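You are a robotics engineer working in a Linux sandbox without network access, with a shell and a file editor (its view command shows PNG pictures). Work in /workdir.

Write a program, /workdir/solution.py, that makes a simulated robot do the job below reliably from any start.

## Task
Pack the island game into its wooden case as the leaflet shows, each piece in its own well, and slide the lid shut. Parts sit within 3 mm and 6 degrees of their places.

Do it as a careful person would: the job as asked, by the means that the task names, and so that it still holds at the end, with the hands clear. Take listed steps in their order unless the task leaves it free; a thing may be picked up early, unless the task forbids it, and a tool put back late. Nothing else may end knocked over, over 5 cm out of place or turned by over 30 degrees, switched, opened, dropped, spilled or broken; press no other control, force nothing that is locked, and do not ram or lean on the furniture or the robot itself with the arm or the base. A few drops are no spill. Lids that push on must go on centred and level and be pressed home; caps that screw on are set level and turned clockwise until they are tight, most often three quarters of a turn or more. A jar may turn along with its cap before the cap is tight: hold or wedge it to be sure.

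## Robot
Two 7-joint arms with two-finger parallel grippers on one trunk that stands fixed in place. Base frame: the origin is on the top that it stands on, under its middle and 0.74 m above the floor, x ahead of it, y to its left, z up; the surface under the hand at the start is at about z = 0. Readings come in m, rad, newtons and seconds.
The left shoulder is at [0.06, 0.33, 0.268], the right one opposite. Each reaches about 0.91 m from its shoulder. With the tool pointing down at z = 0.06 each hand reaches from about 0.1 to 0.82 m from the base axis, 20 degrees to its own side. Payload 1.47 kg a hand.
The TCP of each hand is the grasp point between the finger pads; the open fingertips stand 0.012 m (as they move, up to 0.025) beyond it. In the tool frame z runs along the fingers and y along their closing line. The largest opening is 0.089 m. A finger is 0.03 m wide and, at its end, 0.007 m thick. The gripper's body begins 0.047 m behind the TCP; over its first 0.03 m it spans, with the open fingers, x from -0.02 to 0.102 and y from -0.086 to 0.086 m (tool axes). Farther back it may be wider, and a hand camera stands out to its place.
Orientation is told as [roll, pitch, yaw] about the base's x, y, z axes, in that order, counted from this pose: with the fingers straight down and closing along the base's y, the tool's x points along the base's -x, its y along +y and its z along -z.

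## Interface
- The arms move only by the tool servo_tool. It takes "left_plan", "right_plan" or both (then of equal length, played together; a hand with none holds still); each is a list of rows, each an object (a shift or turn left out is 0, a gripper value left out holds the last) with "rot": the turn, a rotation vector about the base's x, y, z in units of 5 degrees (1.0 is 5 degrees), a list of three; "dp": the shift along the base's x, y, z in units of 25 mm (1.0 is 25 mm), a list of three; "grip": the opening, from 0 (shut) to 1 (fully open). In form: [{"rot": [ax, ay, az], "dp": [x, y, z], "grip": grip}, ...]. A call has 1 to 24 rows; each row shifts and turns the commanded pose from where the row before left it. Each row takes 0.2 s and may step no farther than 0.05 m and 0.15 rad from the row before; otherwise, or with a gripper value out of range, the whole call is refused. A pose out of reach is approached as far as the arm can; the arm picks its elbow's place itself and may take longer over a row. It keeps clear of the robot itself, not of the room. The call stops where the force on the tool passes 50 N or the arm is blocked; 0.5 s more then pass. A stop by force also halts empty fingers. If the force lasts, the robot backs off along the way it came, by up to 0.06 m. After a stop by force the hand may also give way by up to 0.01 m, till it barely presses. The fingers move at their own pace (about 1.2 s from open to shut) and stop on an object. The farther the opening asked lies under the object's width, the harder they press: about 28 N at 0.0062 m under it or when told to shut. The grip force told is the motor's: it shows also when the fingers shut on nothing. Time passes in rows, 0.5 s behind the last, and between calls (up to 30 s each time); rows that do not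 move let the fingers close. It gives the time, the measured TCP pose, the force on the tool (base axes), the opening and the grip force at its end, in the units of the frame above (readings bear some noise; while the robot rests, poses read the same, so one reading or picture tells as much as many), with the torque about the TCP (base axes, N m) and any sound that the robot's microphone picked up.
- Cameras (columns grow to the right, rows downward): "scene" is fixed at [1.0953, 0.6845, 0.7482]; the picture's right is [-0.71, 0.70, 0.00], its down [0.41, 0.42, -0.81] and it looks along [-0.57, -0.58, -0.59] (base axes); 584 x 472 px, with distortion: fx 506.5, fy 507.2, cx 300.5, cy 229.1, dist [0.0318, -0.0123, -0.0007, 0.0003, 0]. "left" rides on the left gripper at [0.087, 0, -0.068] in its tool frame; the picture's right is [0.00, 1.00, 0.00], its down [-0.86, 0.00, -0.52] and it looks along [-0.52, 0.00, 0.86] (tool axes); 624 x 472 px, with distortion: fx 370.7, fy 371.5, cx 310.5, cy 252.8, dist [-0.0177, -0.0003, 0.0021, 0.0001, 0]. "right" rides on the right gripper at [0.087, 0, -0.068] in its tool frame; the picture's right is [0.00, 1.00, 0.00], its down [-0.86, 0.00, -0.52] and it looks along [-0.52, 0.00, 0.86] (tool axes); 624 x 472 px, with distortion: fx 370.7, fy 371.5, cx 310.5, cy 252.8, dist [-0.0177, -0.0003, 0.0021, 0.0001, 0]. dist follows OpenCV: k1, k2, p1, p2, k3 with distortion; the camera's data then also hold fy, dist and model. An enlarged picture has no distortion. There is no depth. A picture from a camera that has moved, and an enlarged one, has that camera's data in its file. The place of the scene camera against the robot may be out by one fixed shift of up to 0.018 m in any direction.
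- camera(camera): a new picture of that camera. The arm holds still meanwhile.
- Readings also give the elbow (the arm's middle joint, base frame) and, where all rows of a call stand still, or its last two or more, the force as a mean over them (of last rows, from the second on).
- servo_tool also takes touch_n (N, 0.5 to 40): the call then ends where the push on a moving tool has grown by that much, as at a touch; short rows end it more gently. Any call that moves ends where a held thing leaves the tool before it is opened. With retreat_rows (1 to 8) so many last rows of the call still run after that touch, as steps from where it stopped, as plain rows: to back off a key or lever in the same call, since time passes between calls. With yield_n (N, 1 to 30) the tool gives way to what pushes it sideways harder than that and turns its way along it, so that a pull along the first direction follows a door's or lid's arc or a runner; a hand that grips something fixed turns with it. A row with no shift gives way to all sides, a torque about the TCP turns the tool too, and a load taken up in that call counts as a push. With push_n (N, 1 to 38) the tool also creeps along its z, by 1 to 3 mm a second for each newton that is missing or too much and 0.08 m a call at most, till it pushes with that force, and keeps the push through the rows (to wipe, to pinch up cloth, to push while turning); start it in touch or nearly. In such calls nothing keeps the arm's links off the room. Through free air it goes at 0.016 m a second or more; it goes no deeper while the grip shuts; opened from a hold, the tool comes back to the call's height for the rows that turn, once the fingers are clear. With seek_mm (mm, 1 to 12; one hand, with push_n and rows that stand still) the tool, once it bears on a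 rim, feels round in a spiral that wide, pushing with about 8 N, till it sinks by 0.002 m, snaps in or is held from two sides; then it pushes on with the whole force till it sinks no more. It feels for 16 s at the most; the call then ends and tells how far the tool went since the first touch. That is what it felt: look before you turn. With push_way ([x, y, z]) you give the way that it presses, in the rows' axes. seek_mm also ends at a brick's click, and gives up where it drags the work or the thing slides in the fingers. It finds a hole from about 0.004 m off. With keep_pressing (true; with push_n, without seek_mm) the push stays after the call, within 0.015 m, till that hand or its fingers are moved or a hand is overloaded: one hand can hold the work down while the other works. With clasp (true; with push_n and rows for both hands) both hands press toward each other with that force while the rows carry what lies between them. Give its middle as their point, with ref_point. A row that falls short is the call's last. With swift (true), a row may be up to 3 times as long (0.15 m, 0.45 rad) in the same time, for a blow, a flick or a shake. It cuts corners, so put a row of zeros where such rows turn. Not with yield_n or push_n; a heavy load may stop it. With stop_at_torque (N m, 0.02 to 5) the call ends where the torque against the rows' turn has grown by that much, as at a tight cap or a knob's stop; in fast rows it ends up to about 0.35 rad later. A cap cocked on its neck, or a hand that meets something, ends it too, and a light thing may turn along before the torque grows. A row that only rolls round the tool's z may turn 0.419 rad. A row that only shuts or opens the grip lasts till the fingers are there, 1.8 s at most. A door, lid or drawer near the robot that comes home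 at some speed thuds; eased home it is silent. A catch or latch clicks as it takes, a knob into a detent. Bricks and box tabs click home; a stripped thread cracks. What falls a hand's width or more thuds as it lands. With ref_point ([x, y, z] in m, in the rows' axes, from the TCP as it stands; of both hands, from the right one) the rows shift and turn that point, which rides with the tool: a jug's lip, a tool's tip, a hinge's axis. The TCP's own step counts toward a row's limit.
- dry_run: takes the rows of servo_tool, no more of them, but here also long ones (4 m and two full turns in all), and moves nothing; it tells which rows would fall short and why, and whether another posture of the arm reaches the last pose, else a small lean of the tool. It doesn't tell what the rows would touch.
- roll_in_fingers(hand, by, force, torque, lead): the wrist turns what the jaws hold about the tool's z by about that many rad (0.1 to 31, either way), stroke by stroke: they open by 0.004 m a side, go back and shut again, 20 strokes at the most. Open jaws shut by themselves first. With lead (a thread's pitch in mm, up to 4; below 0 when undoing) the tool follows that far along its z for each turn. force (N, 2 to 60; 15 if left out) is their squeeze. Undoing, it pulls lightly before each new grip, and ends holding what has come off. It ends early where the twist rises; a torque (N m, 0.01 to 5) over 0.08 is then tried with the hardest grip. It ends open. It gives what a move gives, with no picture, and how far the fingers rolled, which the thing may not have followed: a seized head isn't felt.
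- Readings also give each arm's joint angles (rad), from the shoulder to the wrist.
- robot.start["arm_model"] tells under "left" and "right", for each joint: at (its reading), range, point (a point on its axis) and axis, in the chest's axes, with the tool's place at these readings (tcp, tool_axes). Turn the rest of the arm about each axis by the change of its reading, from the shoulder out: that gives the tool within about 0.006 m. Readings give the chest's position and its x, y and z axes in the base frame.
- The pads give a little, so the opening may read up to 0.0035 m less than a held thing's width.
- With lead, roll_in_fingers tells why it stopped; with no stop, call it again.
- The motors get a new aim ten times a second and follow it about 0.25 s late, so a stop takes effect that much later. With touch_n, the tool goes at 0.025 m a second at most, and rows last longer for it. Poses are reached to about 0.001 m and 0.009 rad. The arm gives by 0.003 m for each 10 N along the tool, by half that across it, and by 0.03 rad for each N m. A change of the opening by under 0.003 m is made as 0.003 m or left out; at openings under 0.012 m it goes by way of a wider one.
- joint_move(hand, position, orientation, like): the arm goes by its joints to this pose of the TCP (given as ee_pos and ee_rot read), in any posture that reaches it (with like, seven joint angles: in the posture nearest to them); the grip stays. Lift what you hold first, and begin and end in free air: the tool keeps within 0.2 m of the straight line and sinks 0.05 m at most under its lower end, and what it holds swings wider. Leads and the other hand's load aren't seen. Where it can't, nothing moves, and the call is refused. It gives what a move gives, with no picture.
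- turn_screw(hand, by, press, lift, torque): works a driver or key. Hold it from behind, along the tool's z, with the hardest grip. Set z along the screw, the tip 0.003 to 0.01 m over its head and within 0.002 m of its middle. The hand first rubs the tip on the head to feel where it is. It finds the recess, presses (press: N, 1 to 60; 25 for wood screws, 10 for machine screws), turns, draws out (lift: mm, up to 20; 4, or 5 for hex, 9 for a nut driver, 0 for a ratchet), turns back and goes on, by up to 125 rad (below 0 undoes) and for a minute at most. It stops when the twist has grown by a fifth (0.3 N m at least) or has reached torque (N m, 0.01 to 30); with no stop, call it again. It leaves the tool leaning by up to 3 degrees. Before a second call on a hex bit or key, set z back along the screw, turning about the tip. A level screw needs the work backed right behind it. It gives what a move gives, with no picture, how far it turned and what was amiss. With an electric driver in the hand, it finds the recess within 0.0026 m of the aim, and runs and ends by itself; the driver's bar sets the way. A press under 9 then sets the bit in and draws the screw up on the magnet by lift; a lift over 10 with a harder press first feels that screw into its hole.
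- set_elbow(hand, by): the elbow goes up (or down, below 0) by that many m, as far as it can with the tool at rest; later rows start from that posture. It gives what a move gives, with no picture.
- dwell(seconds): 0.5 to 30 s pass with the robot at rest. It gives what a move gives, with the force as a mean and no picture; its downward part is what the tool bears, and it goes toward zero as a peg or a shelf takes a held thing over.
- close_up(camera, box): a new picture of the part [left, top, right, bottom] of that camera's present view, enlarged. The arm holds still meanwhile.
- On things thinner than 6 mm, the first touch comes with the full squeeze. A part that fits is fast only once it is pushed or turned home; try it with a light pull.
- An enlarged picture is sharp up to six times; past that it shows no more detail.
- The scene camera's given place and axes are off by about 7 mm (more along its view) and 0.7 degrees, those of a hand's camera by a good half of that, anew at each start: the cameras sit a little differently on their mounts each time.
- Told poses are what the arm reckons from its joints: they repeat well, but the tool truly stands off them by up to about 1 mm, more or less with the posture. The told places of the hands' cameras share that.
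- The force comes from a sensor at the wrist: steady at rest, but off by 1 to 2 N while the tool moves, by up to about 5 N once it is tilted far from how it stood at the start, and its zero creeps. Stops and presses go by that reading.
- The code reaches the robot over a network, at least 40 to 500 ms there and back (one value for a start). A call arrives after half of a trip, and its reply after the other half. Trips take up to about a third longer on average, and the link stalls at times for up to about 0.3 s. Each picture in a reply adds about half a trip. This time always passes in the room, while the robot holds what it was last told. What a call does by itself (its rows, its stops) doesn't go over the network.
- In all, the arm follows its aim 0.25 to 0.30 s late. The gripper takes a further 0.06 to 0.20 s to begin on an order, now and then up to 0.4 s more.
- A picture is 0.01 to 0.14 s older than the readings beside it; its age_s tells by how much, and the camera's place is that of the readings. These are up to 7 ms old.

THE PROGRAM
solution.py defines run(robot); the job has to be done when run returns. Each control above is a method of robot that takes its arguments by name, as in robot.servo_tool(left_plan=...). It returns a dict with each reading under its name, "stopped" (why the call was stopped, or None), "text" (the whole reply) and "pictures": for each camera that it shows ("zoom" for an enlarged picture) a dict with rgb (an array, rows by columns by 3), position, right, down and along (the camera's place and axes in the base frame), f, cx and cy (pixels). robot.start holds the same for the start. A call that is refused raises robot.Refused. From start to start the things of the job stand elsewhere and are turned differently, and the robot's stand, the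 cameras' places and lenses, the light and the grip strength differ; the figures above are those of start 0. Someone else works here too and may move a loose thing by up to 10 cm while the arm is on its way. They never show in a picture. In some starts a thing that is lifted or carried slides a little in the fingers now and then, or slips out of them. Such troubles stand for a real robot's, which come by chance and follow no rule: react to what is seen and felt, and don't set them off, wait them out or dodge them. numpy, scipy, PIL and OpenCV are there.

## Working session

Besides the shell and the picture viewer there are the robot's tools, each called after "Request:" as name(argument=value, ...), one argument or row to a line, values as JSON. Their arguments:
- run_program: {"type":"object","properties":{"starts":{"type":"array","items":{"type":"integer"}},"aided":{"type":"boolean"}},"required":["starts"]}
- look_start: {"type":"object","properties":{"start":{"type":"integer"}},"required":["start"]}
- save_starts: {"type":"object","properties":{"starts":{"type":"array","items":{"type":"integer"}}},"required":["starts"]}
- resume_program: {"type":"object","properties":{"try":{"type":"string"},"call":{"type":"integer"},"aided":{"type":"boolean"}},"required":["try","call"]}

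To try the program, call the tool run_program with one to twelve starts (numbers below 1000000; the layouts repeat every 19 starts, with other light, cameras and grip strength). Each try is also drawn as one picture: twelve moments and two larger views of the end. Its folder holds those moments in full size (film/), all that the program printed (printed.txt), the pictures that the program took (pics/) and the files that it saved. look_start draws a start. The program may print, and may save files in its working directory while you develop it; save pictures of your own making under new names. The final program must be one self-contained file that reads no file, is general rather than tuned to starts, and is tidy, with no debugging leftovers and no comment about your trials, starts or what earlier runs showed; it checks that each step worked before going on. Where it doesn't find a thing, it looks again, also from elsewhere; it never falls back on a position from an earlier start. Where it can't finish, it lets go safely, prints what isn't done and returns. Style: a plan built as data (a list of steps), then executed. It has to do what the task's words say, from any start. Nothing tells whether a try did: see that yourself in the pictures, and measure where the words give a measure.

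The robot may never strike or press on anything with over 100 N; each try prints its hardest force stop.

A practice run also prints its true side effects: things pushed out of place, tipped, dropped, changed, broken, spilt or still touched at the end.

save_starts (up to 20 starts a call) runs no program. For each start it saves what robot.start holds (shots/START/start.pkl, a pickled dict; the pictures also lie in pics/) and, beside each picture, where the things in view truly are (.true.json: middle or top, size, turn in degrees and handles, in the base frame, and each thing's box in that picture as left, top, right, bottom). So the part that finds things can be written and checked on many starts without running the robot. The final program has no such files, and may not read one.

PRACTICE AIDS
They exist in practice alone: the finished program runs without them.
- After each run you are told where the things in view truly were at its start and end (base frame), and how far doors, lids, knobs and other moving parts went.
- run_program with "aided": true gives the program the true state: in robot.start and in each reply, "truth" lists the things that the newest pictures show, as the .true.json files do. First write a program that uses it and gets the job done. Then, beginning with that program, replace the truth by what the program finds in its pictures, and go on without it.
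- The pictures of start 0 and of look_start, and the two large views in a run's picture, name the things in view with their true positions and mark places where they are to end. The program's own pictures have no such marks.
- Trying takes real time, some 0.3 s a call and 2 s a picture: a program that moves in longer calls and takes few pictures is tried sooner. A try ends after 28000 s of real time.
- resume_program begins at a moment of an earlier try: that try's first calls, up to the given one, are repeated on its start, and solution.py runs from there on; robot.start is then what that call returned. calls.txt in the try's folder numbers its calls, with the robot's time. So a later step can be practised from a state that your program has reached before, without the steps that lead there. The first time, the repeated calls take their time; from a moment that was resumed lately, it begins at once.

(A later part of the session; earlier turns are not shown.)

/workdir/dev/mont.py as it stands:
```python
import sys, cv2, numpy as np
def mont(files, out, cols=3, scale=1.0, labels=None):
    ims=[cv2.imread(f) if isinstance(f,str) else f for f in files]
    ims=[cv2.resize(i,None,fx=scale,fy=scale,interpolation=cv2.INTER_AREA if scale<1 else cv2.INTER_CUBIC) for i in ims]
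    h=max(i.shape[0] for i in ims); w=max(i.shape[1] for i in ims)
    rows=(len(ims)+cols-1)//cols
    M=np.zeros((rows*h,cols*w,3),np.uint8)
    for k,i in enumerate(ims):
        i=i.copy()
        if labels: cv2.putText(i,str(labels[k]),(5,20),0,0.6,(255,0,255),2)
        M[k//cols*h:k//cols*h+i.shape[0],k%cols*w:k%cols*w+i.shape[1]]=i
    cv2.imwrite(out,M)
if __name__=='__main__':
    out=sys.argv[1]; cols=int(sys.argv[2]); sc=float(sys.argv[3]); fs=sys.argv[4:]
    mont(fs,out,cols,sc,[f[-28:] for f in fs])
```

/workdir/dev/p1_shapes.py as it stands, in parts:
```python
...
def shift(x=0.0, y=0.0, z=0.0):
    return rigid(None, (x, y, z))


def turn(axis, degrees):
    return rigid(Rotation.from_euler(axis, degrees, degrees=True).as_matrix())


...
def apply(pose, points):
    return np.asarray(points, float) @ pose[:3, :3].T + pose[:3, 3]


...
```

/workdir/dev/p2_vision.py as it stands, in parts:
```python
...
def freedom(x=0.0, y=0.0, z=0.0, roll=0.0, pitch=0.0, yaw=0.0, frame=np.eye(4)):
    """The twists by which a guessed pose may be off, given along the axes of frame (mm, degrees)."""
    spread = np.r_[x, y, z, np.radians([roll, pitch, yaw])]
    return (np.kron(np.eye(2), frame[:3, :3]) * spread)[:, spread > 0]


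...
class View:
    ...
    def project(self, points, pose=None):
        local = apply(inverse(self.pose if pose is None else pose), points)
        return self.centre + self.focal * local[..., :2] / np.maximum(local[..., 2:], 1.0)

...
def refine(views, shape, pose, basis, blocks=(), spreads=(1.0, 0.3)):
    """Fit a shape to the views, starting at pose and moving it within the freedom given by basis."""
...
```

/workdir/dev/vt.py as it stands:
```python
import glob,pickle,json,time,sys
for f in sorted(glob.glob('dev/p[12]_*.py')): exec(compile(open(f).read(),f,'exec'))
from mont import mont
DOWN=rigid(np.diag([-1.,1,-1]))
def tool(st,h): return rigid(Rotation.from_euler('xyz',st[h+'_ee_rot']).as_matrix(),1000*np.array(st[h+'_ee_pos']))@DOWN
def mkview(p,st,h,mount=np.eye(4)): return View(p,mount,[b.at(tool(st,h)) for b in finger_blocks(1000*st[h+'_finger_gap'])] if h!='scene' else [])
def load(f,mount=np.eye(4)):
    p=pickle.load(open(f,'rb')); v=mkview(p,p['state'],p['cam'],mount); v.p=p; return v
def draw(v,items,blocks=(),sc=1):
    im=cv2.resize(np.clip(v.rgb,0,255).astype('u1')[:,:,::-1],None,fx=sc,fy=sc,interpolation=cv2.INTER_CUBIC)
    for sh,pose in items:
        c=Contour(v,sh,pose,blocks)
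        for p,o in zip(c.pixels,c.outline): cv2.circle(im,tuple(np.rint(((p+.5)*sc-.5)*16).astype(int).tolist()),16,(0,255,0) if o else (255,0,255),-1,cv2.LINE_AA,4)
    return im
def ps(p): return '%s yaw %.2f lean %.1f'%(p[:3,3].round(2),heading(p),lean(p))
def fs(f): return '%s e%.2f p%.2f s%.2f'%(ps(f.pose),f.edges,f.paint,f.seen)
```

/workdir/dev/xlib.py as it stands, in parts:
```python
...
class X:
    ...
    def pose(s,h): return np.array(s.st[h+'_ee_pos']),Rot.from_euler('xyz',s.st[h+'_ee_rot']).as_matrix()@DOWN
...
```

View /workdir/dev/m.png

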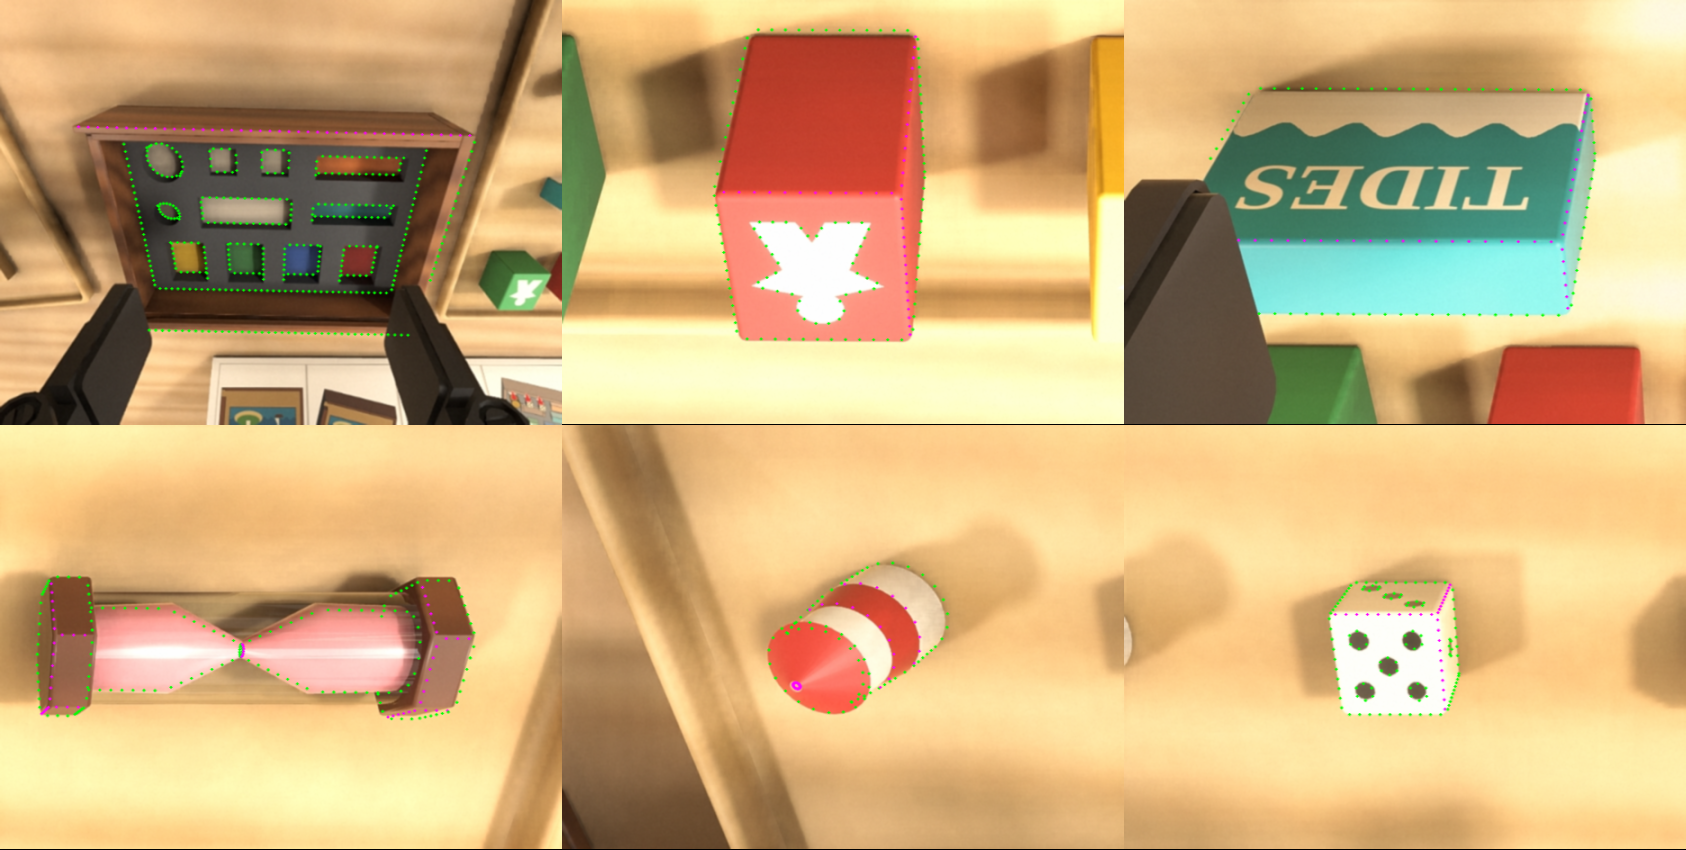

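```bash
cd /workdir; cat > dev/t2.py <<'E'
from vt import *
m=pickle.load(open('dev/m4r.pkl','rb'))
def resid(f):
    out=[]
    for view,local,pix,n,merit in f.matches:
        P=apply(f.pose,local); r=((pix-view.project(P))*n).sum(1)
        J=np.stack([((view.project(P+.1*f.pose[:3,k])-view.project(P))*n).sum(1)/.1 for k in range(3)],1)
        out.append(np.c_[local,r,J][merit>.2])
    return np.vstack(out)
def off(R,sel,axes):
    R=R[sel]
    if len(R)<3: return None
    return least_squares(lambda x:R[:,4:][:,axes]@x-R[:,3],np.zeros(len(axes)),loss='cauchy',f_scale=.5).x.round(2),len(R)
if __name__=='__main__':
  T={'red box':(430,-185,23),'green box':(430,-120,23),'teal deck':(515,-160,27),'sand timer':(600,-282.5,17),'lighthouse':(600,-120,25.5),'first die':(600,-185,15)}
  for n,k in zip(T,('box','box','deck','timer','pawn','die')):
    vs=[load('runs/004_start4/%s.pkl'%pic,m) for pic in ['tray1','tray2','tray3']]
    f=refine(vs,SHAPES[n],shift(*T[n])@turn('z',90),freedom(3,3,3,yaw=2)); print(n,fs(f))
    if k=='box':
        R=resid(f); mp=(abs(R[:,0])<13)&(abs(R[:,1])<17); print('  meeple',off(R,mp,[0,1]),'rest',off(R,~mp,[0,1,2]),'head',off(R,mp&(R[:,1]>13),[1]),'foot',off(R,mp&(R[:,1]<-13),[1]))
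  for n in (1,2,3,5,6):
    f=refine([load('runs/004_start4/case%d.pkl'%n,m)],SHAPES['case'],shift(492,98)@turn('z',88.4),freedom(3,3,3,1,1,1)); print(n,fs(f),Rotation.from_matrix(f.pose[:3,:3]).as_euler('zyx',degrees=True).round(2))
  for n in ('red_over','red_low','blue_over','blue_low','green_over','green_low'):
    f=refine([load('runs/005_start4/%s.pkl'%n,m)],SHAPES['case'],shift(492,98)@turn('z',88.4),freedom(3,3,3,1,1,1)); print(n,fs(f),Rotation.from_matrix(f.pose[:3,:3]).as_euler('zyx',degrees=True).round(2))
  for n,k in zip(T,('x','green','teal','timer','pawn','die')):
    if k!='x':
      for s in ('hover','grip'):
        f=refine([load('runs/005_start4/%s_%s.pkl'%(k,s),m)],SHAPES[n],shift(*T[n])@turn('z',90),freedom(3,3,3,yaw=2)); print(n,s,fs(f))
E
python3 dev/t2.py
```

```text
red box [ 431.13 -184.3    21.69] yaw 89.53 lean 0.0 e0.91 p0.81 s1.00
  meeple (array([ 0.03, -0.5 ]), 120) rest (array([-0.07,  0.24, -0.08]), 360) head (array([-0.32]), 12) foot (array([-1.02]), 18)
green box [ 431.39 -119.15   21.38] yaw 89.75 lean 0.0 e0.93 p0.57 s1.00
  meeple (array([-0.16, -0.63]), 67) rest (array([ 0.1 ,  0.26, -0.06]), 226) head (array([-0.66]), 8) foot (array([-1.14]), 9)
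teal deck [ 516.07 -159.67   26.11] yaw 89.43 lean 0.0 e0.83 p0.66 s1.00
sand timer [ 600.16 -282.9    16.62] yaw 89.58 lean 0.0 e0.78 p0.89 s1.00
lighthouse [ 601.16 -120.25   24.64] yaw 90.35 lean 0.0 e0.71 p0.62 s1.00
first die [ 600.92 -185.31   14.45] yaw 90.23 lean 0.0 e0.83 p0.76 s1.00
1 [4.9188e+02 9.7920e+01 6.0000e-02] yaw 88.41 lean 0.2 e0.95 p0.87 s0.97 [88.41  0.12 -0.22]
2 [4.9225e+02 9.7670e+01 1.3000e-01] yaw 88.34 lean 0.1 e0.92 p0.89 s0.95 [ 8.834e+01 -5.000e-02 -9.000e-02]
3 [4.9216e+02 9.7820e+01 7.0000e-02] yaw 88.34 lean 0.3 e0.92 p0.90 s1.00 [ 8.834e+01  5.000e-02 -2.700e-01]
5 [ 4.9216e+02  9.7670e+01 -8.0000e-02] yaw 88.29 lean 0.1 e0.95 p0.92 s0.98 [8.829e+01 2.000e-02 1.200e-01]
6 [4.9201e+02 9.7740e+01 5.0000e-02] yaw 88.36 lean 0.2 e0.89 p0.90 s0.91 [ 8.836e+01 -7.000e-02 -1.300e-01]
red_over [ 4.9265e+02  9.7380e+01 -4.0000e-02] yaw 88.32 lean 0.1 e0.93 p0.94 s0.60 [ 8.832e+01 -3.000e-02 -1.500e-01]
red_low [ 4.9261e+02  9.7490e+01 -2.0000e-02] yaw 88.38 lean 0.2 e0.83 p0.93 s0.42 [ 8.838e+01 -2.000e-02 -1.600e-01]
blue_over [4.9195e+02 9.7760e+01 2.5000e-01] yaw 88.34 lean 0.1 e0.84 p0.91 s0.73 [ 8.834e+01 -5.000e-02  5.000e-02]
blue_low [ 4.9234e+02  9.7440e+01 -2.2000e-01] yaw 88.32 lean 0.2 e0.81 p0.91 s0.52 [ 8.832e+01 -7.000e-02 -1.400e-01]
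green_over [4.9234e+02 9.7250e+01 2.2000e-01] yaw 88.40 lean 0.1 e0.78 p0.83 s0.71 [88.4  -0.12 -0.09]
green_low [4.9246e+02 9.7310e+01 4.8000e-01] yaw 88.39 lean 0.2 e0.79 p0.88 s0.54 [88.39 -0.11 -0.15]
green box hover [ 430.35 -119.72   20.81] yaw 89.62 lean 0.0 e0.93 p0.80 s1.00
green box grip [ 429.58 -119.87   20.4 ] yaw 89.67 lean 0.0 e0.88 p0.73 s1.00
teal deck hover [ 515.75 -160.45   25.86] yaw 89.76 lean 0.0 e0.99 p0.91 s1.00
teal deck grip [ 515.23 -160.34   26.2 ] yaw 89.69 lean 0.0 e0.85 p0.98 s1.00
sand timer hover [ 600.18 -282.5    15.59] yaw 89.40 lean 0.0 e0.65 p0.95 s1.00
sand timer grip [ 600.   -281.38   15.72] yaw 89.51 lean 0.0 e0.67 p0.82 s1.00
lighthouse hover [ 600.63 -120.2    24.48] yaw 90.00 lean 0.0 e0.70 p0.54 s1.00
lighthouse grip [ 600.63 -121.51   23.01] yaw 90.00 lean 0.0 e0.68 p0.63 s1.00
first die hover [ 600.91 -185.2    15.19] yaw 89.64 lean 0.0 e0.91 p0.70 s1.00
first die grip [ 600.12 -185.24   13.7 ] yaw 89.84 lean 0.0 e0.83 p0.17 s1.00
```

```bash
cd /workdir; echo "np.set_printoptions(suppress=True,linewidth=200)" >> dev/vt.py; cat > dev/t3.py <<'E'
from t2 import *
import copy
for n,k,c,hv in (('red box','box',(430,-185,23),None),('teal deck','deck',(515,-160,27),'teal'),('first die','die',(600,-185,15),'die'),('green box',None,(430,-120,23),'green'),('blue box',None,(430,-315,23),'blue')):
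  for r in (1,1.6,2.2):
    sh=copy.deepcopy(SHAPES[n]); sh.marks=sh.marks[sh.marks['round']>0]; sh.marks['round']=r
    s=''
    for fn in (['runs/004_start4/a_%s.pkl'%k] if k else [])+(['runs/005_start4/%s_%s.pkl'%(hv,x) for x in('hover','grip')] if hv else []):
        v=load(fn,m); f=refine([v],sh,shift(*c)@turn('z',90),freedom(3,3,3,yaw=2)); s+=' | %s %.2f'%((f.pose[:3,3]-c).round(1),f.edges)
        if 'box' in n and r==1.6:
            s2=copy.deepcopy(SHAPES[n]); s2.marks=s2.marks[s2.marks['round']==0]
            g=refine([v],s2,f.pose,freedom(1,1)); g=g._replace(pose=f.pose); R=resid(g)
            print('    all',off(R,R[:,0]<99,[0,1]),'head',off(R,(R[:,1]>13),[1]),'foot',off(R,(R[:,1]<-13),[1]),'legs',off(R,(R[:,1]<-1)&(R[:,0]>6)&(R[:,1]>-13),[0]),off(R,(R[:,1]<-1)&(R[:,0]<-6)&(R[:,1]>-13),[0]))
    print(n,r,s)
E
python3 dev/t3.py
```

```text
red box 1  | [ 0.2  1.  -1.8] 0.94
    all (array([ 0.12, -0.89]), 40) head (array([-0.94]), 4) foot (array([-0.99]), 6) legs (array([-0.09]), 5) (array([0.36]), 5)
red box 1.6  | [ 1.9  0.7 -0.5] 0.90
red box 2.2  | [3.7 0.4 0.9] 0.83
teal deck 1  | [-0.7  0.8 -3.1] 0.79 | [ 0.8 -0.5 -1.4] 0.99 | [ 0.2 -0.5 -1. ] 0.86
teal deck 1.6  | [ 1.   0.4 -1.1] 0.84 | [ 0.8 -0.2 -0.7] 0.99 | [ 0.2 -0.  -0.4] 0.86
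teal deck 2.2  | [ 2.7 -0.   0.8] 0.75 | [0.8 0.1 0.1] 0.99 | [0.2 0.4 0.2] 0.87
first die 1  | [ 0.5  0.  -2.1] 0.82 | [ 1.  -0.2  0.1] 0.87 | [-0.7 -0.2 -2.3] 0.72
first die 1.6  | [ 1.4 -0.5  0.2] 0.81 | [ 1.1 -0.2  0.6] 0.86 | [ 0.4 -0.3 -1. ] 0.72
first die 2.2  | [ 2.1 -0.9  2.3] 0.79 | [ 1.2 -0.2  1.3] 0.85 | [ 1.8 -0.1  0.6] 0.70
green box 1  | [-0.   0.3 -2.4] 0.99 | [-0.9  0.1 -2.4] 0.87
    all (array([-0.  , -0.93]), 40) head (array([-0.8]), 4) foot (array([-1.25]), 6) legs (array([-0.08]), 5) (array([0.12]), 5)
    all (array([ 0.06, -1.16]), 40) head (array([-1.05]), 4) foot (array([-1.42]), 6) legs (array([-0.33]), 5) (array([0.43]), 5)
green box 1.6  | [ 0.4  0.3 -1.5] 0.99 | [-0.6  0.1 -1.7] 0.80
green box 2.2  | [ 0.8  0.3 -0.6] 0.97 | [ 0.3  0.1 -1.9] 0.86
blue box 1  | [-0.4 -0.3 -2.4] 1.00 | [-0.4 -0.5 -2. ] 0.94
    all (array([ 0.01, -1.01]), 40) head (array([-0.93]), 4) foot (array([-1.24]), 6) legs (array([-0.11]), 5) (array([0.16]), 5)
    all (array([ 0.1 , -0.94]), 40) head (array([-0.81]), 4) foot (array([-1.15]), 6) legs (array([-0.22]), 5) (array([0.36]), 5)
blue box 1.6  | [ 0.1 -0.3 -1.3] 0.99 | [ 0.2 -0.6 -1.3] 0.90
blue box 2.2  | [ 0.7 -0.3 -0.3] 0.98 | [ 0.5 -0.6 -0.6] 0.83
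```

```bash
cd /workdir && ls . dev runs && cat dev/p1_shapes.py
```

```text
.:
dev
pics
runs
shots
solution.py
start0

dev:
col.py
e1.py
e2.py
e3.py
e4.py
geo.py
geo_case.py
leaf.py
m.png
m2.png
m4r.pkl
mont.py
p1_shapes.py
p2_vision.py
r1.py
r2.py
r3.py
r4.py
t1.py
t2.py
t3.py
tab.py
v.pkl
vt.py
xlib.py

runs:
002_start17
003_start1
004_start4
005_start4
006_start4
"""Pack the island game into its case and slide the lid shut.

Things are found by fitting shape models to the pictures of the hand cameras.
PLAN, at the end of the file, lists the steps of the job.  Lengths are in
millimetres and poses are 4x4 matrices in the base frame.
"""
import itertools
from collections import namedtuple

import cv2
import numpy as np
from scipy.ndimage import gaussian_filter1d, grey_dilation
from scipy.optimize import least_squares
from scipy.spatial.transform import Rotation

# ------------------------------------------------------------------ geometry

UP = np.array([0.0, 0.0, 1.0])


def rigid(rotation=None, position=(0, 0, 0)):
    pose = np.eye(4)
    if rotation is not None:
        pose[:3, :3] = rotation
    pose[:3, 3] = position
    return pose


def shift(x=0.0, y=0.0, z=0.0):
    return rigid(None, (x, y, z))


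def turn(axis, degrees):
    return rigid(Rotation.from_euler(axis, degrees, degrees=True).as_matrix())


def inverse(pose):
    return rigid(pose[:3, :3].T, -pose[:3, :3].T @ pose[:3, 3])


def apply(pose, points):
    return np.asarray(points, float) @ pose[:3, :3].T + pose[:3, 3]


def nudge(pose, twist):
    """The pose shifted by twist[:3] and turned about its origin by twist[3:]."""
    return rigid(Rotation.from_rotvec(twist[3:]).as_matrix() @ pose[:3, :3], pose[:3, 3] + twist[:3])


def twist_to(pose, goal):
    """The twist that nudges pose to goal."""
    spin = Rotation.from_matrix(goal[:3, :3] @ pose[:3, :3].T).as_rotvec()
    return np.r_[goal[:3, 3] - pose[:3, 3], spin]


def apart(pose, other):
    """Distance, and angle in degrees, between two poses."""
    twist = twist_to(pose, other)
    return np.linalg.norm(twist[:3]), np.degrees(np.linalg.norm(twist[3:]))


def near(pose, other, distance, degrees):
    gap, angle = apart(pose, other)
    return gap <= distance and angle <= degrees


def heading(pose):
    return np.degrees(np.arctan2(pose[1, 0], pose[0, 0]))


def lean(pose):
    return np.degrees(np.arccos(np.clip(pose[2, 2], -1, 1)))


def wrap(degrees, period=360):
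    return (degrees + period / 2) % period - period / 2


def unit(vectors):
    return vectors / np.maximum(np.linalg.norm(vectors, axis=-1, keepdims=True), 1e-9)


def grid(*axes):
    return np.array(list(itertools.product(*axes)), float)


class Block:
    """A box from low to high in the frame of pose: something that hides or is in the way."""

    def __init__(self, low, high, pose=None):
        self.low, self.high = np.array(low, float), np.array(high, float)
        self.pose = np.eye(4) if pose is None else pose

    def at(self, pose):
        return Block(self.low, self.high, pose @ self.pose)

    def corners(self):
        return apply(self.pose, grid(*zip(self.low, self.high)))

    def distance(self, points):
        """Signed distance of points from the box."""
        local = apply(inverse(self.pose), points)
        out = np.maximum(self.low - local, local - self.high)
        return np.linalg.norm(np.maximum(out, 0), axis=-1) + np.minimum(out.max(-1), 0)

    def hides(self, points, eye):
        back = inverse(self.pose)
        local = apply(back, points)
        ray = apply(back, eye) - local + 1e-9
        a, b = (self.low - local) / ray, (self.high - local) / ray
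        return np.minimum(np.maximum(a, b).min(-1), 1) > np.maximum(np.minimum(a, b).max(-1), 0)


# -------------------------------------------------------------------- shapes

# Each paint runs from its palest to its deepest look in (log R/G, log G/B),
# followed by the range of its brightness.
PAINTS = {
    "red": ((0.50, 0.08), (1.50, 0.25), 30, 300),
    "blue": ((-0.15, -0.25), (-0.60, -0.70), 25, 300),
    "green": ((-0.26, 0.30), (-0.75, 0.75), 25, 300),
    "yellow": ((0.02, 0.60), (0.36, 1.50), 50, 300),
    "teal": ((-0.32, 0.00), (-1.20, 0.06), 25, 300),
    "orange": ((0.33, 0.42), (0.80, 1.15), 70, 300),
    "gold": ((0.17, 0.66), (0.50, 1.45), 40, 300),
    "pink": ((0.20, 0.00), (0.60, 0.08), 70, 300),
    "white": ((0.00, 0.00), (0.10, 0.18), 90, 300),
    "cream": ((0.04, 0.12), (0.20, 0.36), 70, 300),
    "grey": ((-0.03, -0.03), (0.07, 0.08), 0, 135),
    "pip": ((-0.02, -0.02), (0.20, 0.24), 0, 150),
    "walnut": ((0.30, 0.22), (0.62, 0.66), 20, 230),
    "pine": ((0.08, 0.26), (0.26, 0.50), 80, 300),
    "sky": ((-0.25, -0.10), (-0.62, -0.20), 50, 300),
    "beam": ((-0.08, 0.03), (-0.18, 0.12), 90, 300),
    "grass": ((-0.16, 0.38), (-0.30, 0.65), 60, 300),
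    "print": ((0.00, 0.00), (0.35, 0.45), 0, 170),
}


def oblong(length, width, x=0.0, y=0.0):
    return np.array([[-1, -1], [1, -1], [1, 1], [-1, 1]]) * [length / 2, width / 2] + [x, y]


def oval(rx, ry=None, x=0.0, y=0.0, sides=24):
    angle = np.arange(sides) * 2 * np.pi / sides
    return np.c_[x + rx * np.cos(angle), y + (ry or rx) * np.sin(angle)]


def level(outline, z):
    return np.c_[outline, np.full(len(outline), z)]


def inside(outline, points):
    """Which points lie within the polygon."""
    a, b = outline[:, None], np.roll(outline, -1, 0)[:, None]
    x, y = points[:, 0], points[:, 1]
    crossing = a[..., 0] + (y - a[..., 1]) * (b[..., 0] - a[..., 0]) / (b[..., 1] - a[..., 1] + 1e-12)
    return (((a[..., 1] > y) != (b[..., 1] > y)) & (x < crossing)).sum(0) % 2 == 1


def area_vector(corners):
    return np.cross(corners, np.roll(corners, -1, 0)).sum(0) / 2


class Shape:
    """The look of a thing, as spots on its faces and marks along their borders.

    A mark has its face to the left of its direction.  It shows as an outline
    where the face beyond it is turned away, else only if the border is sharp.
    """

    SPOT = np.dtype([("at", float, 3), ("normal", float, 3), ("area", float), ("paint", "U8")])
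    MARK = np.dtype([("at", float, 3), ("along", float, 3), ("normal", float, 3), ("beyond", float, 3),
                     ("sharp", bool), ("round", float), ("paint", "U8")])

    def __init__(self, size, key, pitch):
        self.size, self.key, self.pitch = np.array(size, float), key, pitch
        self.spots, self.marks = np.zeros(0, self.SPOT), np.zeros(0, self.MARK)
        self.screens = []
        self.solids = [Block(-self.size / 2, self.size / 2)]

    def border(self, a, b, normal, beyond, paint, sharp=False, rounding=0.0):
        count = max(1, int(np.linalg.norm(b - a) / self.pitch * 1.6))
        marks = [(a + (b - a) * (i + 0.75) / (count + 0.5), unit(b - a), normal, beyond, sharp, rounding, paint)
                 for i in range(count)]
        self.marks = np.r_[self.marks, np.array(marks, self.MARK)]

    def cover(self, corners, paint, weight=1.0):
        """Spread spots over a flat face, in place of any that were there."""
        area = area_vector(corners)
        normal, first = unit(area), unit(corners[1] - corners[0])
        frame = rigid(np.c_[first, np.cross(normal, first), normal], corners.mean(0))
        outline = apply(inverse(frame), corners)[:, :2]
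        old = apply(inverse(frame), self.spots["at"])
        self.spots = self.spots[~(inside(outline, old) & (abs(old[:, 2]) < 0.01))]
        counts = np.maximum(1, np.round(np.ptp(outline, axis=0) / self.pitch)).astype(int)
        points = outline.min(0) + np.ptp(outline, axis=0) * grid(*[(np.arange(n) + 0.5) / n for n in counts])
        points = apply(frame, level(points[inside(outline, points)], 0))
        if paint:
            spots = [(p, normal, weight * np.linalg.norm(area) / len(points), paint) for p in points]
            self.spots = np.r_[self.spots, np.array(spots, self.SPOT)]

    def loft(self, rings, paints, frame=np.eye(4), rounding=0.0):
        """Add a solid through (outline, z) rings, with a paint for each band between them."""
        rings = [apply(frame, level(outline, z)) for outline, z in rings]
        faces = [(rings[0][::-1], paints[0]), (rings[-1], paints[-1])]
        for low, high, paint in zip(rings, rings[1:], paints):
            faces += [(np.array([low[i - 1], low[i], high[i], high[i - 1]]), paint) for i in range(len(low))]
        sides = {}
        for corners, paint in faces:
            self.cover(corners, paint)
            for a, b in zip(corners, np.roll(corners, -1, 0)):
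                sides[tuple(a), tuple(b)] = unit(area_vector(corners)), paint
        for (a, b), (normal, paint) in sides.items():
            beyond, other = sides[b, a]
            sharp = other != paint or normal @ beyond < 0.75
            self.border(np.array(a), np.array(b), normal, beyond, paint, sharp, rounding)
        return self

    def decal(self, outline, paint, frame, weight=1.0, edged=True):
        """Add a print; its outline runs anticlockwise in the xy plane of frame."""
        corners = apply(frame, level(np.array(outline, float), 0))
        self.cover(corners, paint, weight)
        if edged:
            for a, b in zip(corners, np.roll(corners, -1, 0)):
                self.border(a, b, frame[:3, 2], -frame[:3, 2], paint)

    def hides(self, points, eye):
        hidden = np.zeros(len(points), bool)
        for screen in self.screens:
            hidden |= screen.hides(points, eye)
        return hidden


# The case's frame lies under its middle, with x towards the end that takes the lid.
CASE_SIZE = (240, 170, 64)
INSERT_TOP, LEDGE = 20.0, 53.0
Well = namedtuple("Well", "x y floor outline paint")
WELLS = {
    "red box": Well(-78, 46, 6, oblong(33.2, 43.2), "red"),
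    "blue box": Well(-26, 46, 6, oblong(33.2, 43.2), "blue"),
    "green box": Well(26, 46, 6, oblong(33.2, 43.2), "green"),
    "yellow box": Well(78, 46, 6, oblong(33.2, 43.2), "yellow"),
    "teal deck": Well(-66, -6, 5, oblong(69.2, 19.2), "teal"),
    "orange deck": Well(-66, -46, 5, oblong(69.2, 19.2), "orange"),
    "sand timer": Well(24, -5, 10, oblong(76.2, 28.9), "white"),
    "lighthouse": Well(89, -3, 8, oval(10.5), "white"),
    "coin pot": Well(86, -47, 8, oval(15.6), "white"),
    "first die": Well(0, -49, 12, oblong(21.2, 21.2), "white"),
    "second die": Well(40, -49, 12, oblong(21.2, 21.2), "white"),
}


class CaseShape(Shape):
    def __init__(self):
        super().__init__(CASE_SIZE, "grey", 9.0)
        self.solids = [Block((-120, -85, 0), (120, -77, 64)), Block((-120, 77, 0), (120, 85, 64)),
                       Block((-120, -85, 0), (-112, 85, 64)), Block((112, -85, 0), (120, 85, LEDGE)),
                       Block((-112, -77, 0), (112, 77, INSERT_TOP))]
        self.screens = [Block(wall.low + 0.6, wall.high - 0.6) for wall in self.solids[:4]]
        self.decal(oblong(224, 154), "grey", shift(z=INSERT_TOP))
        for outline in (oblong(240, 8, 0, 81), oblong(240, 8, 0, -81), oblong(8, 154, -116, 0)):
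            self.cover(level(outline, 64), "walnut")
        rim = level(oblong(240, 170), 64)
        for a, b in ((2, 3), (3, 0), (0, 1)):
            self.border(rim[a], rim[b], UP, np.cross(unit(rim[b] - rim[a]), UP), "walnut", True, 0.6)
        for well in WELLS.values():
            mouth = level(well.outline + [well.x, well.y], INSERT_TOP)
            drop = UP * (well.floor + 0.2 - INSERT_TOP)
            self.cover(mouth, None)
            self.cover(mouth + drop, well.paint, 3.0)
            for a, b in zip(mouth, np.roll(mouth, -1, 0)):
                inward = np.cross(UP, unit(b - a))
                self.border(a, b, UP, inward, well.paint)
                self.border(a + drop, b + drop, UP, -inward, well.paint)

    def hides(self, points, eye):
        rise = (INSERT_TOP - points[:, 2:]) / (eye[2] - points[:, 2:])
        crossing = points + (eye - points) * rise
        sunk = points[:, 2] < INSERT_TOP - 1
        for well in WELLS.values():
            sunk[sunk] = ~inside(well.outline + [well.x, well.y], crossing[sunk])
        return sunk | super().hides(points, eye)


def cuboid(size, paint, pitch, rounding):
    outline = oblong(*size[:2])
    return Shape(size, paint, pitch).loft([(outline, -size[2] / 2), (outline, size[2] / 2)], [paint],
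                                          rounding=rounding)


def box_shape(paint):
    shape = cuboid((32, 42, 36), paint, 4.0, 1.2)
    half = [(2.5, -13.3), (10.4, -13.3), (5.9, -0.4), (11.7, 4.4), (2.9, 7.4), (4.3, 10.0), (4.0, 13.0), (2.3, 15.0)]
    shape.decal([(0, -8.1)] + half + [(0, 15.6)] + [(-x, y) for x, y in half[::-1]], "white", shift(z=18), 2.0)
    return shape


def deck_shape(paint):
    shape = cuboid((68, 18, 44), paint, 4.5, 1.2)
    for side in (0, 180):
        face = turn("z", side) @ turn("x", 90) @ shift(z=9)
        shape.decal(oblong(68, 12, 0, -16), "cream", face, edged=False)
    shape.marks["paint"][(shape.marks["at"][:, 2] < -10) & (abs(shape.marks["normal"][:, 1]) > 0.9)] = "cream"
    return shape


def die_shape():
    shape = cuboid((20, 20, 20), "white", 3.0, 1.5)
    shape.key = "pip"
    two, four = [(-1, 1), (1, -1)], [(-1, 1), (1, -1), (-1, -1), (1, 1)]
    faces = [(turn("y", -90), [(0, 0)]), (turn("x", 180), two), (turn("x", 90), two + [(0, 0)]),
             (turn("x", -90), four), (np.eye(4), four + [(0, 0)]), (turn("y", 90), four + [(0, -1), (0, 1)])]
    for frame, pips in faces:
        for x, y in pips:
            shape.decal(oval(1.9, None, 5 * x, 5 * y, 6), "pip", frame @ shift(z=10), 5.0)
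    return shape


def timer_shape():
    shape = Shape((75, 27.7, 24), "pink", 3.5)
    for side in (0, 180):
        frame = turn("z", side) @ turn("y", 90) @ turn("z", 90)
        cap = oval(13.86, sides=6)
        shape.loft([(cap, 30.5), (cap, 37.5)], ["walnut"], frame, 0.7)
        bulb = [(oval(r, sides=16), z) for r, z in ((1.2, 0.1), (7.7, 14.5), (7.7, 30.4))]
        shape.loft(bulb, ["pink", "pink"], frame)
        shape.screens += [Block((-6.5, -11.5, 31), (6.5, 11.5, 37), frame @ turn("z", a)) for a in (0, 60, 120)]
        shape.screens.append(Block((-5, -5, 14), (5, 5, 30), frame))
    return shape


def lighthouse_shape():
    profile = [(10, 0), (10, 14), (9.1, 23.5), (7.7, 33), (8.9, 33.2), (0.6, 41)]
    return Shape((20, 20, 41), "red", 3.5).loft([(oval(r, sides=20), z - 20.5) for r, z in profile],
                                                ["white", "red", "white", "red", "red"])


def pot_shape():
    profile = [(15, 0), (15, 31.5), (13.5, 33)]
    return Shape((30, 30, 33), "gold", 4.0).loft([(oval(r, sides=28), z - 16.5) for r, z in profile],
                                                 ["gold", "gold"])


# The lid's frame lies under its middle, with x towards the handle.
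LID_THICKNESS = 4.0
LID_HANDLE = Block((103.5, -60, LID_THICKNESS), (115.5, 60, 21))


def lid_shape():
    shape = Shape((231, 161, 21), "sky", 9.0)
    shape.solids = [Block((-115.5, -80.5, 0), (115.5, 80.5, LID_THICKNESS)), LID_HANDLE]
    shape.screens = [Block(LID_HANDLE.low + 1, LID_HANDLE.high - 1)]
    top = shift(z=LID_THICKNESS)
    shape.decal(oblong(231, 161), "pine", top, 0.3)
    shape.decal(oblong(189.5, 100.4, -7.0, 15.8), "sky", top)
    shape.decal([(-86.8, 58.2), (-86.8, 23.8), (28, 41.7)], "beam", top)
    shape.decal(oval(40, 18, 32.6, -7.2), "cream", top)
    shape.decal(oval(32.3, 14, 32.6, -0.8), "grass", top, 2.0)
    marks = shape.marks
    shape.marks = marks[~((marks["paint"] == "cream") & (marks["at"][:, 1] > 3))]
    bar = oblong(*(LID_HANDLE.high - LID_HANDLE.low)[:2], (LID_HANDLE.low[0] + LID_HANDLE.high[0]) / 2)
    return shape.loft([(bar, LID_THICKNESS), (bar, LID_HANDLE.high[2])], ["walnut"], rounding=1.5)


def leaflet_shape():
    """Its frame lies under the middle of the card, which faces -y."""
    shape = Shape((420, 140, 265), "white", 22.0)
    card = shift(y=-70, z=2) @ turn("x", 62)
    shape.solids = [Block((-210, 0, -4), (210, 297, 0), card)]
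    shape.decal(oblong(420, 297, 0, 148.5), "white", card)
    for x, y in grid((-152, -51, 51, 152), (65, 195)):
        shape.decal(oblong(80, 60, x, y), "print", card, edged=False)
    return shape


def tray_shape():
    shape = Shape((290, 290, 17), "pine", 12.0)
    shape.solids = [Block((139, -145, 0), (145, 145, 17), turn("z", a)) for a in (0, 90, 180, 270)]
    shape.solids.append(Block((-145, -145, 0), (145, 145, 5)))
    return shape


SHAPES = {
    **{paint + " box": box_shape(paint) for paint in ("red", "blue", "green", "yellow")},
    **{paint + " deck": deck_shape(paint) for paint in ("teal", "orange")},
    **dict.fromkeys(("first die", "second die"), die_shape()),
    **dict.fromkeys(("left tray", "right tray"), tray_shape()),
    "sand timer": timer_shape(), "lighthouse": lighthouse_shape(), "coin pot": pot_shape(),
    "case": CaseShape(), "lid": lid_shape(), "leaflet": leaflet_shape(),
}


def finger_reach(gap):
    """How far the fingertips stand beyond the TCP; the fingers swing on 55 mm links."""
    return np.sqrt(55.0 ** 2 - (gap / 2 - 9.0) ** 2) - 30.0


def finger_blocks(gap):
    """The fingers and their links in the tool's frame."""
    tip, half = finger_reach(gap), gap / 2
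    return [Block((-width, half + inner, tip - top), (width, half + outer, tip - bottom), turn("z", side))
            for side in (0, 180)
            for width, inner, outer, bottom, top in ((16.8, 0.5, 7.5, -0.8, 41), (9, 5, 14, 7, 41),
                                                     (16, 3, 18, 39, 58), (16, 3, 48, 50, 90))]
```

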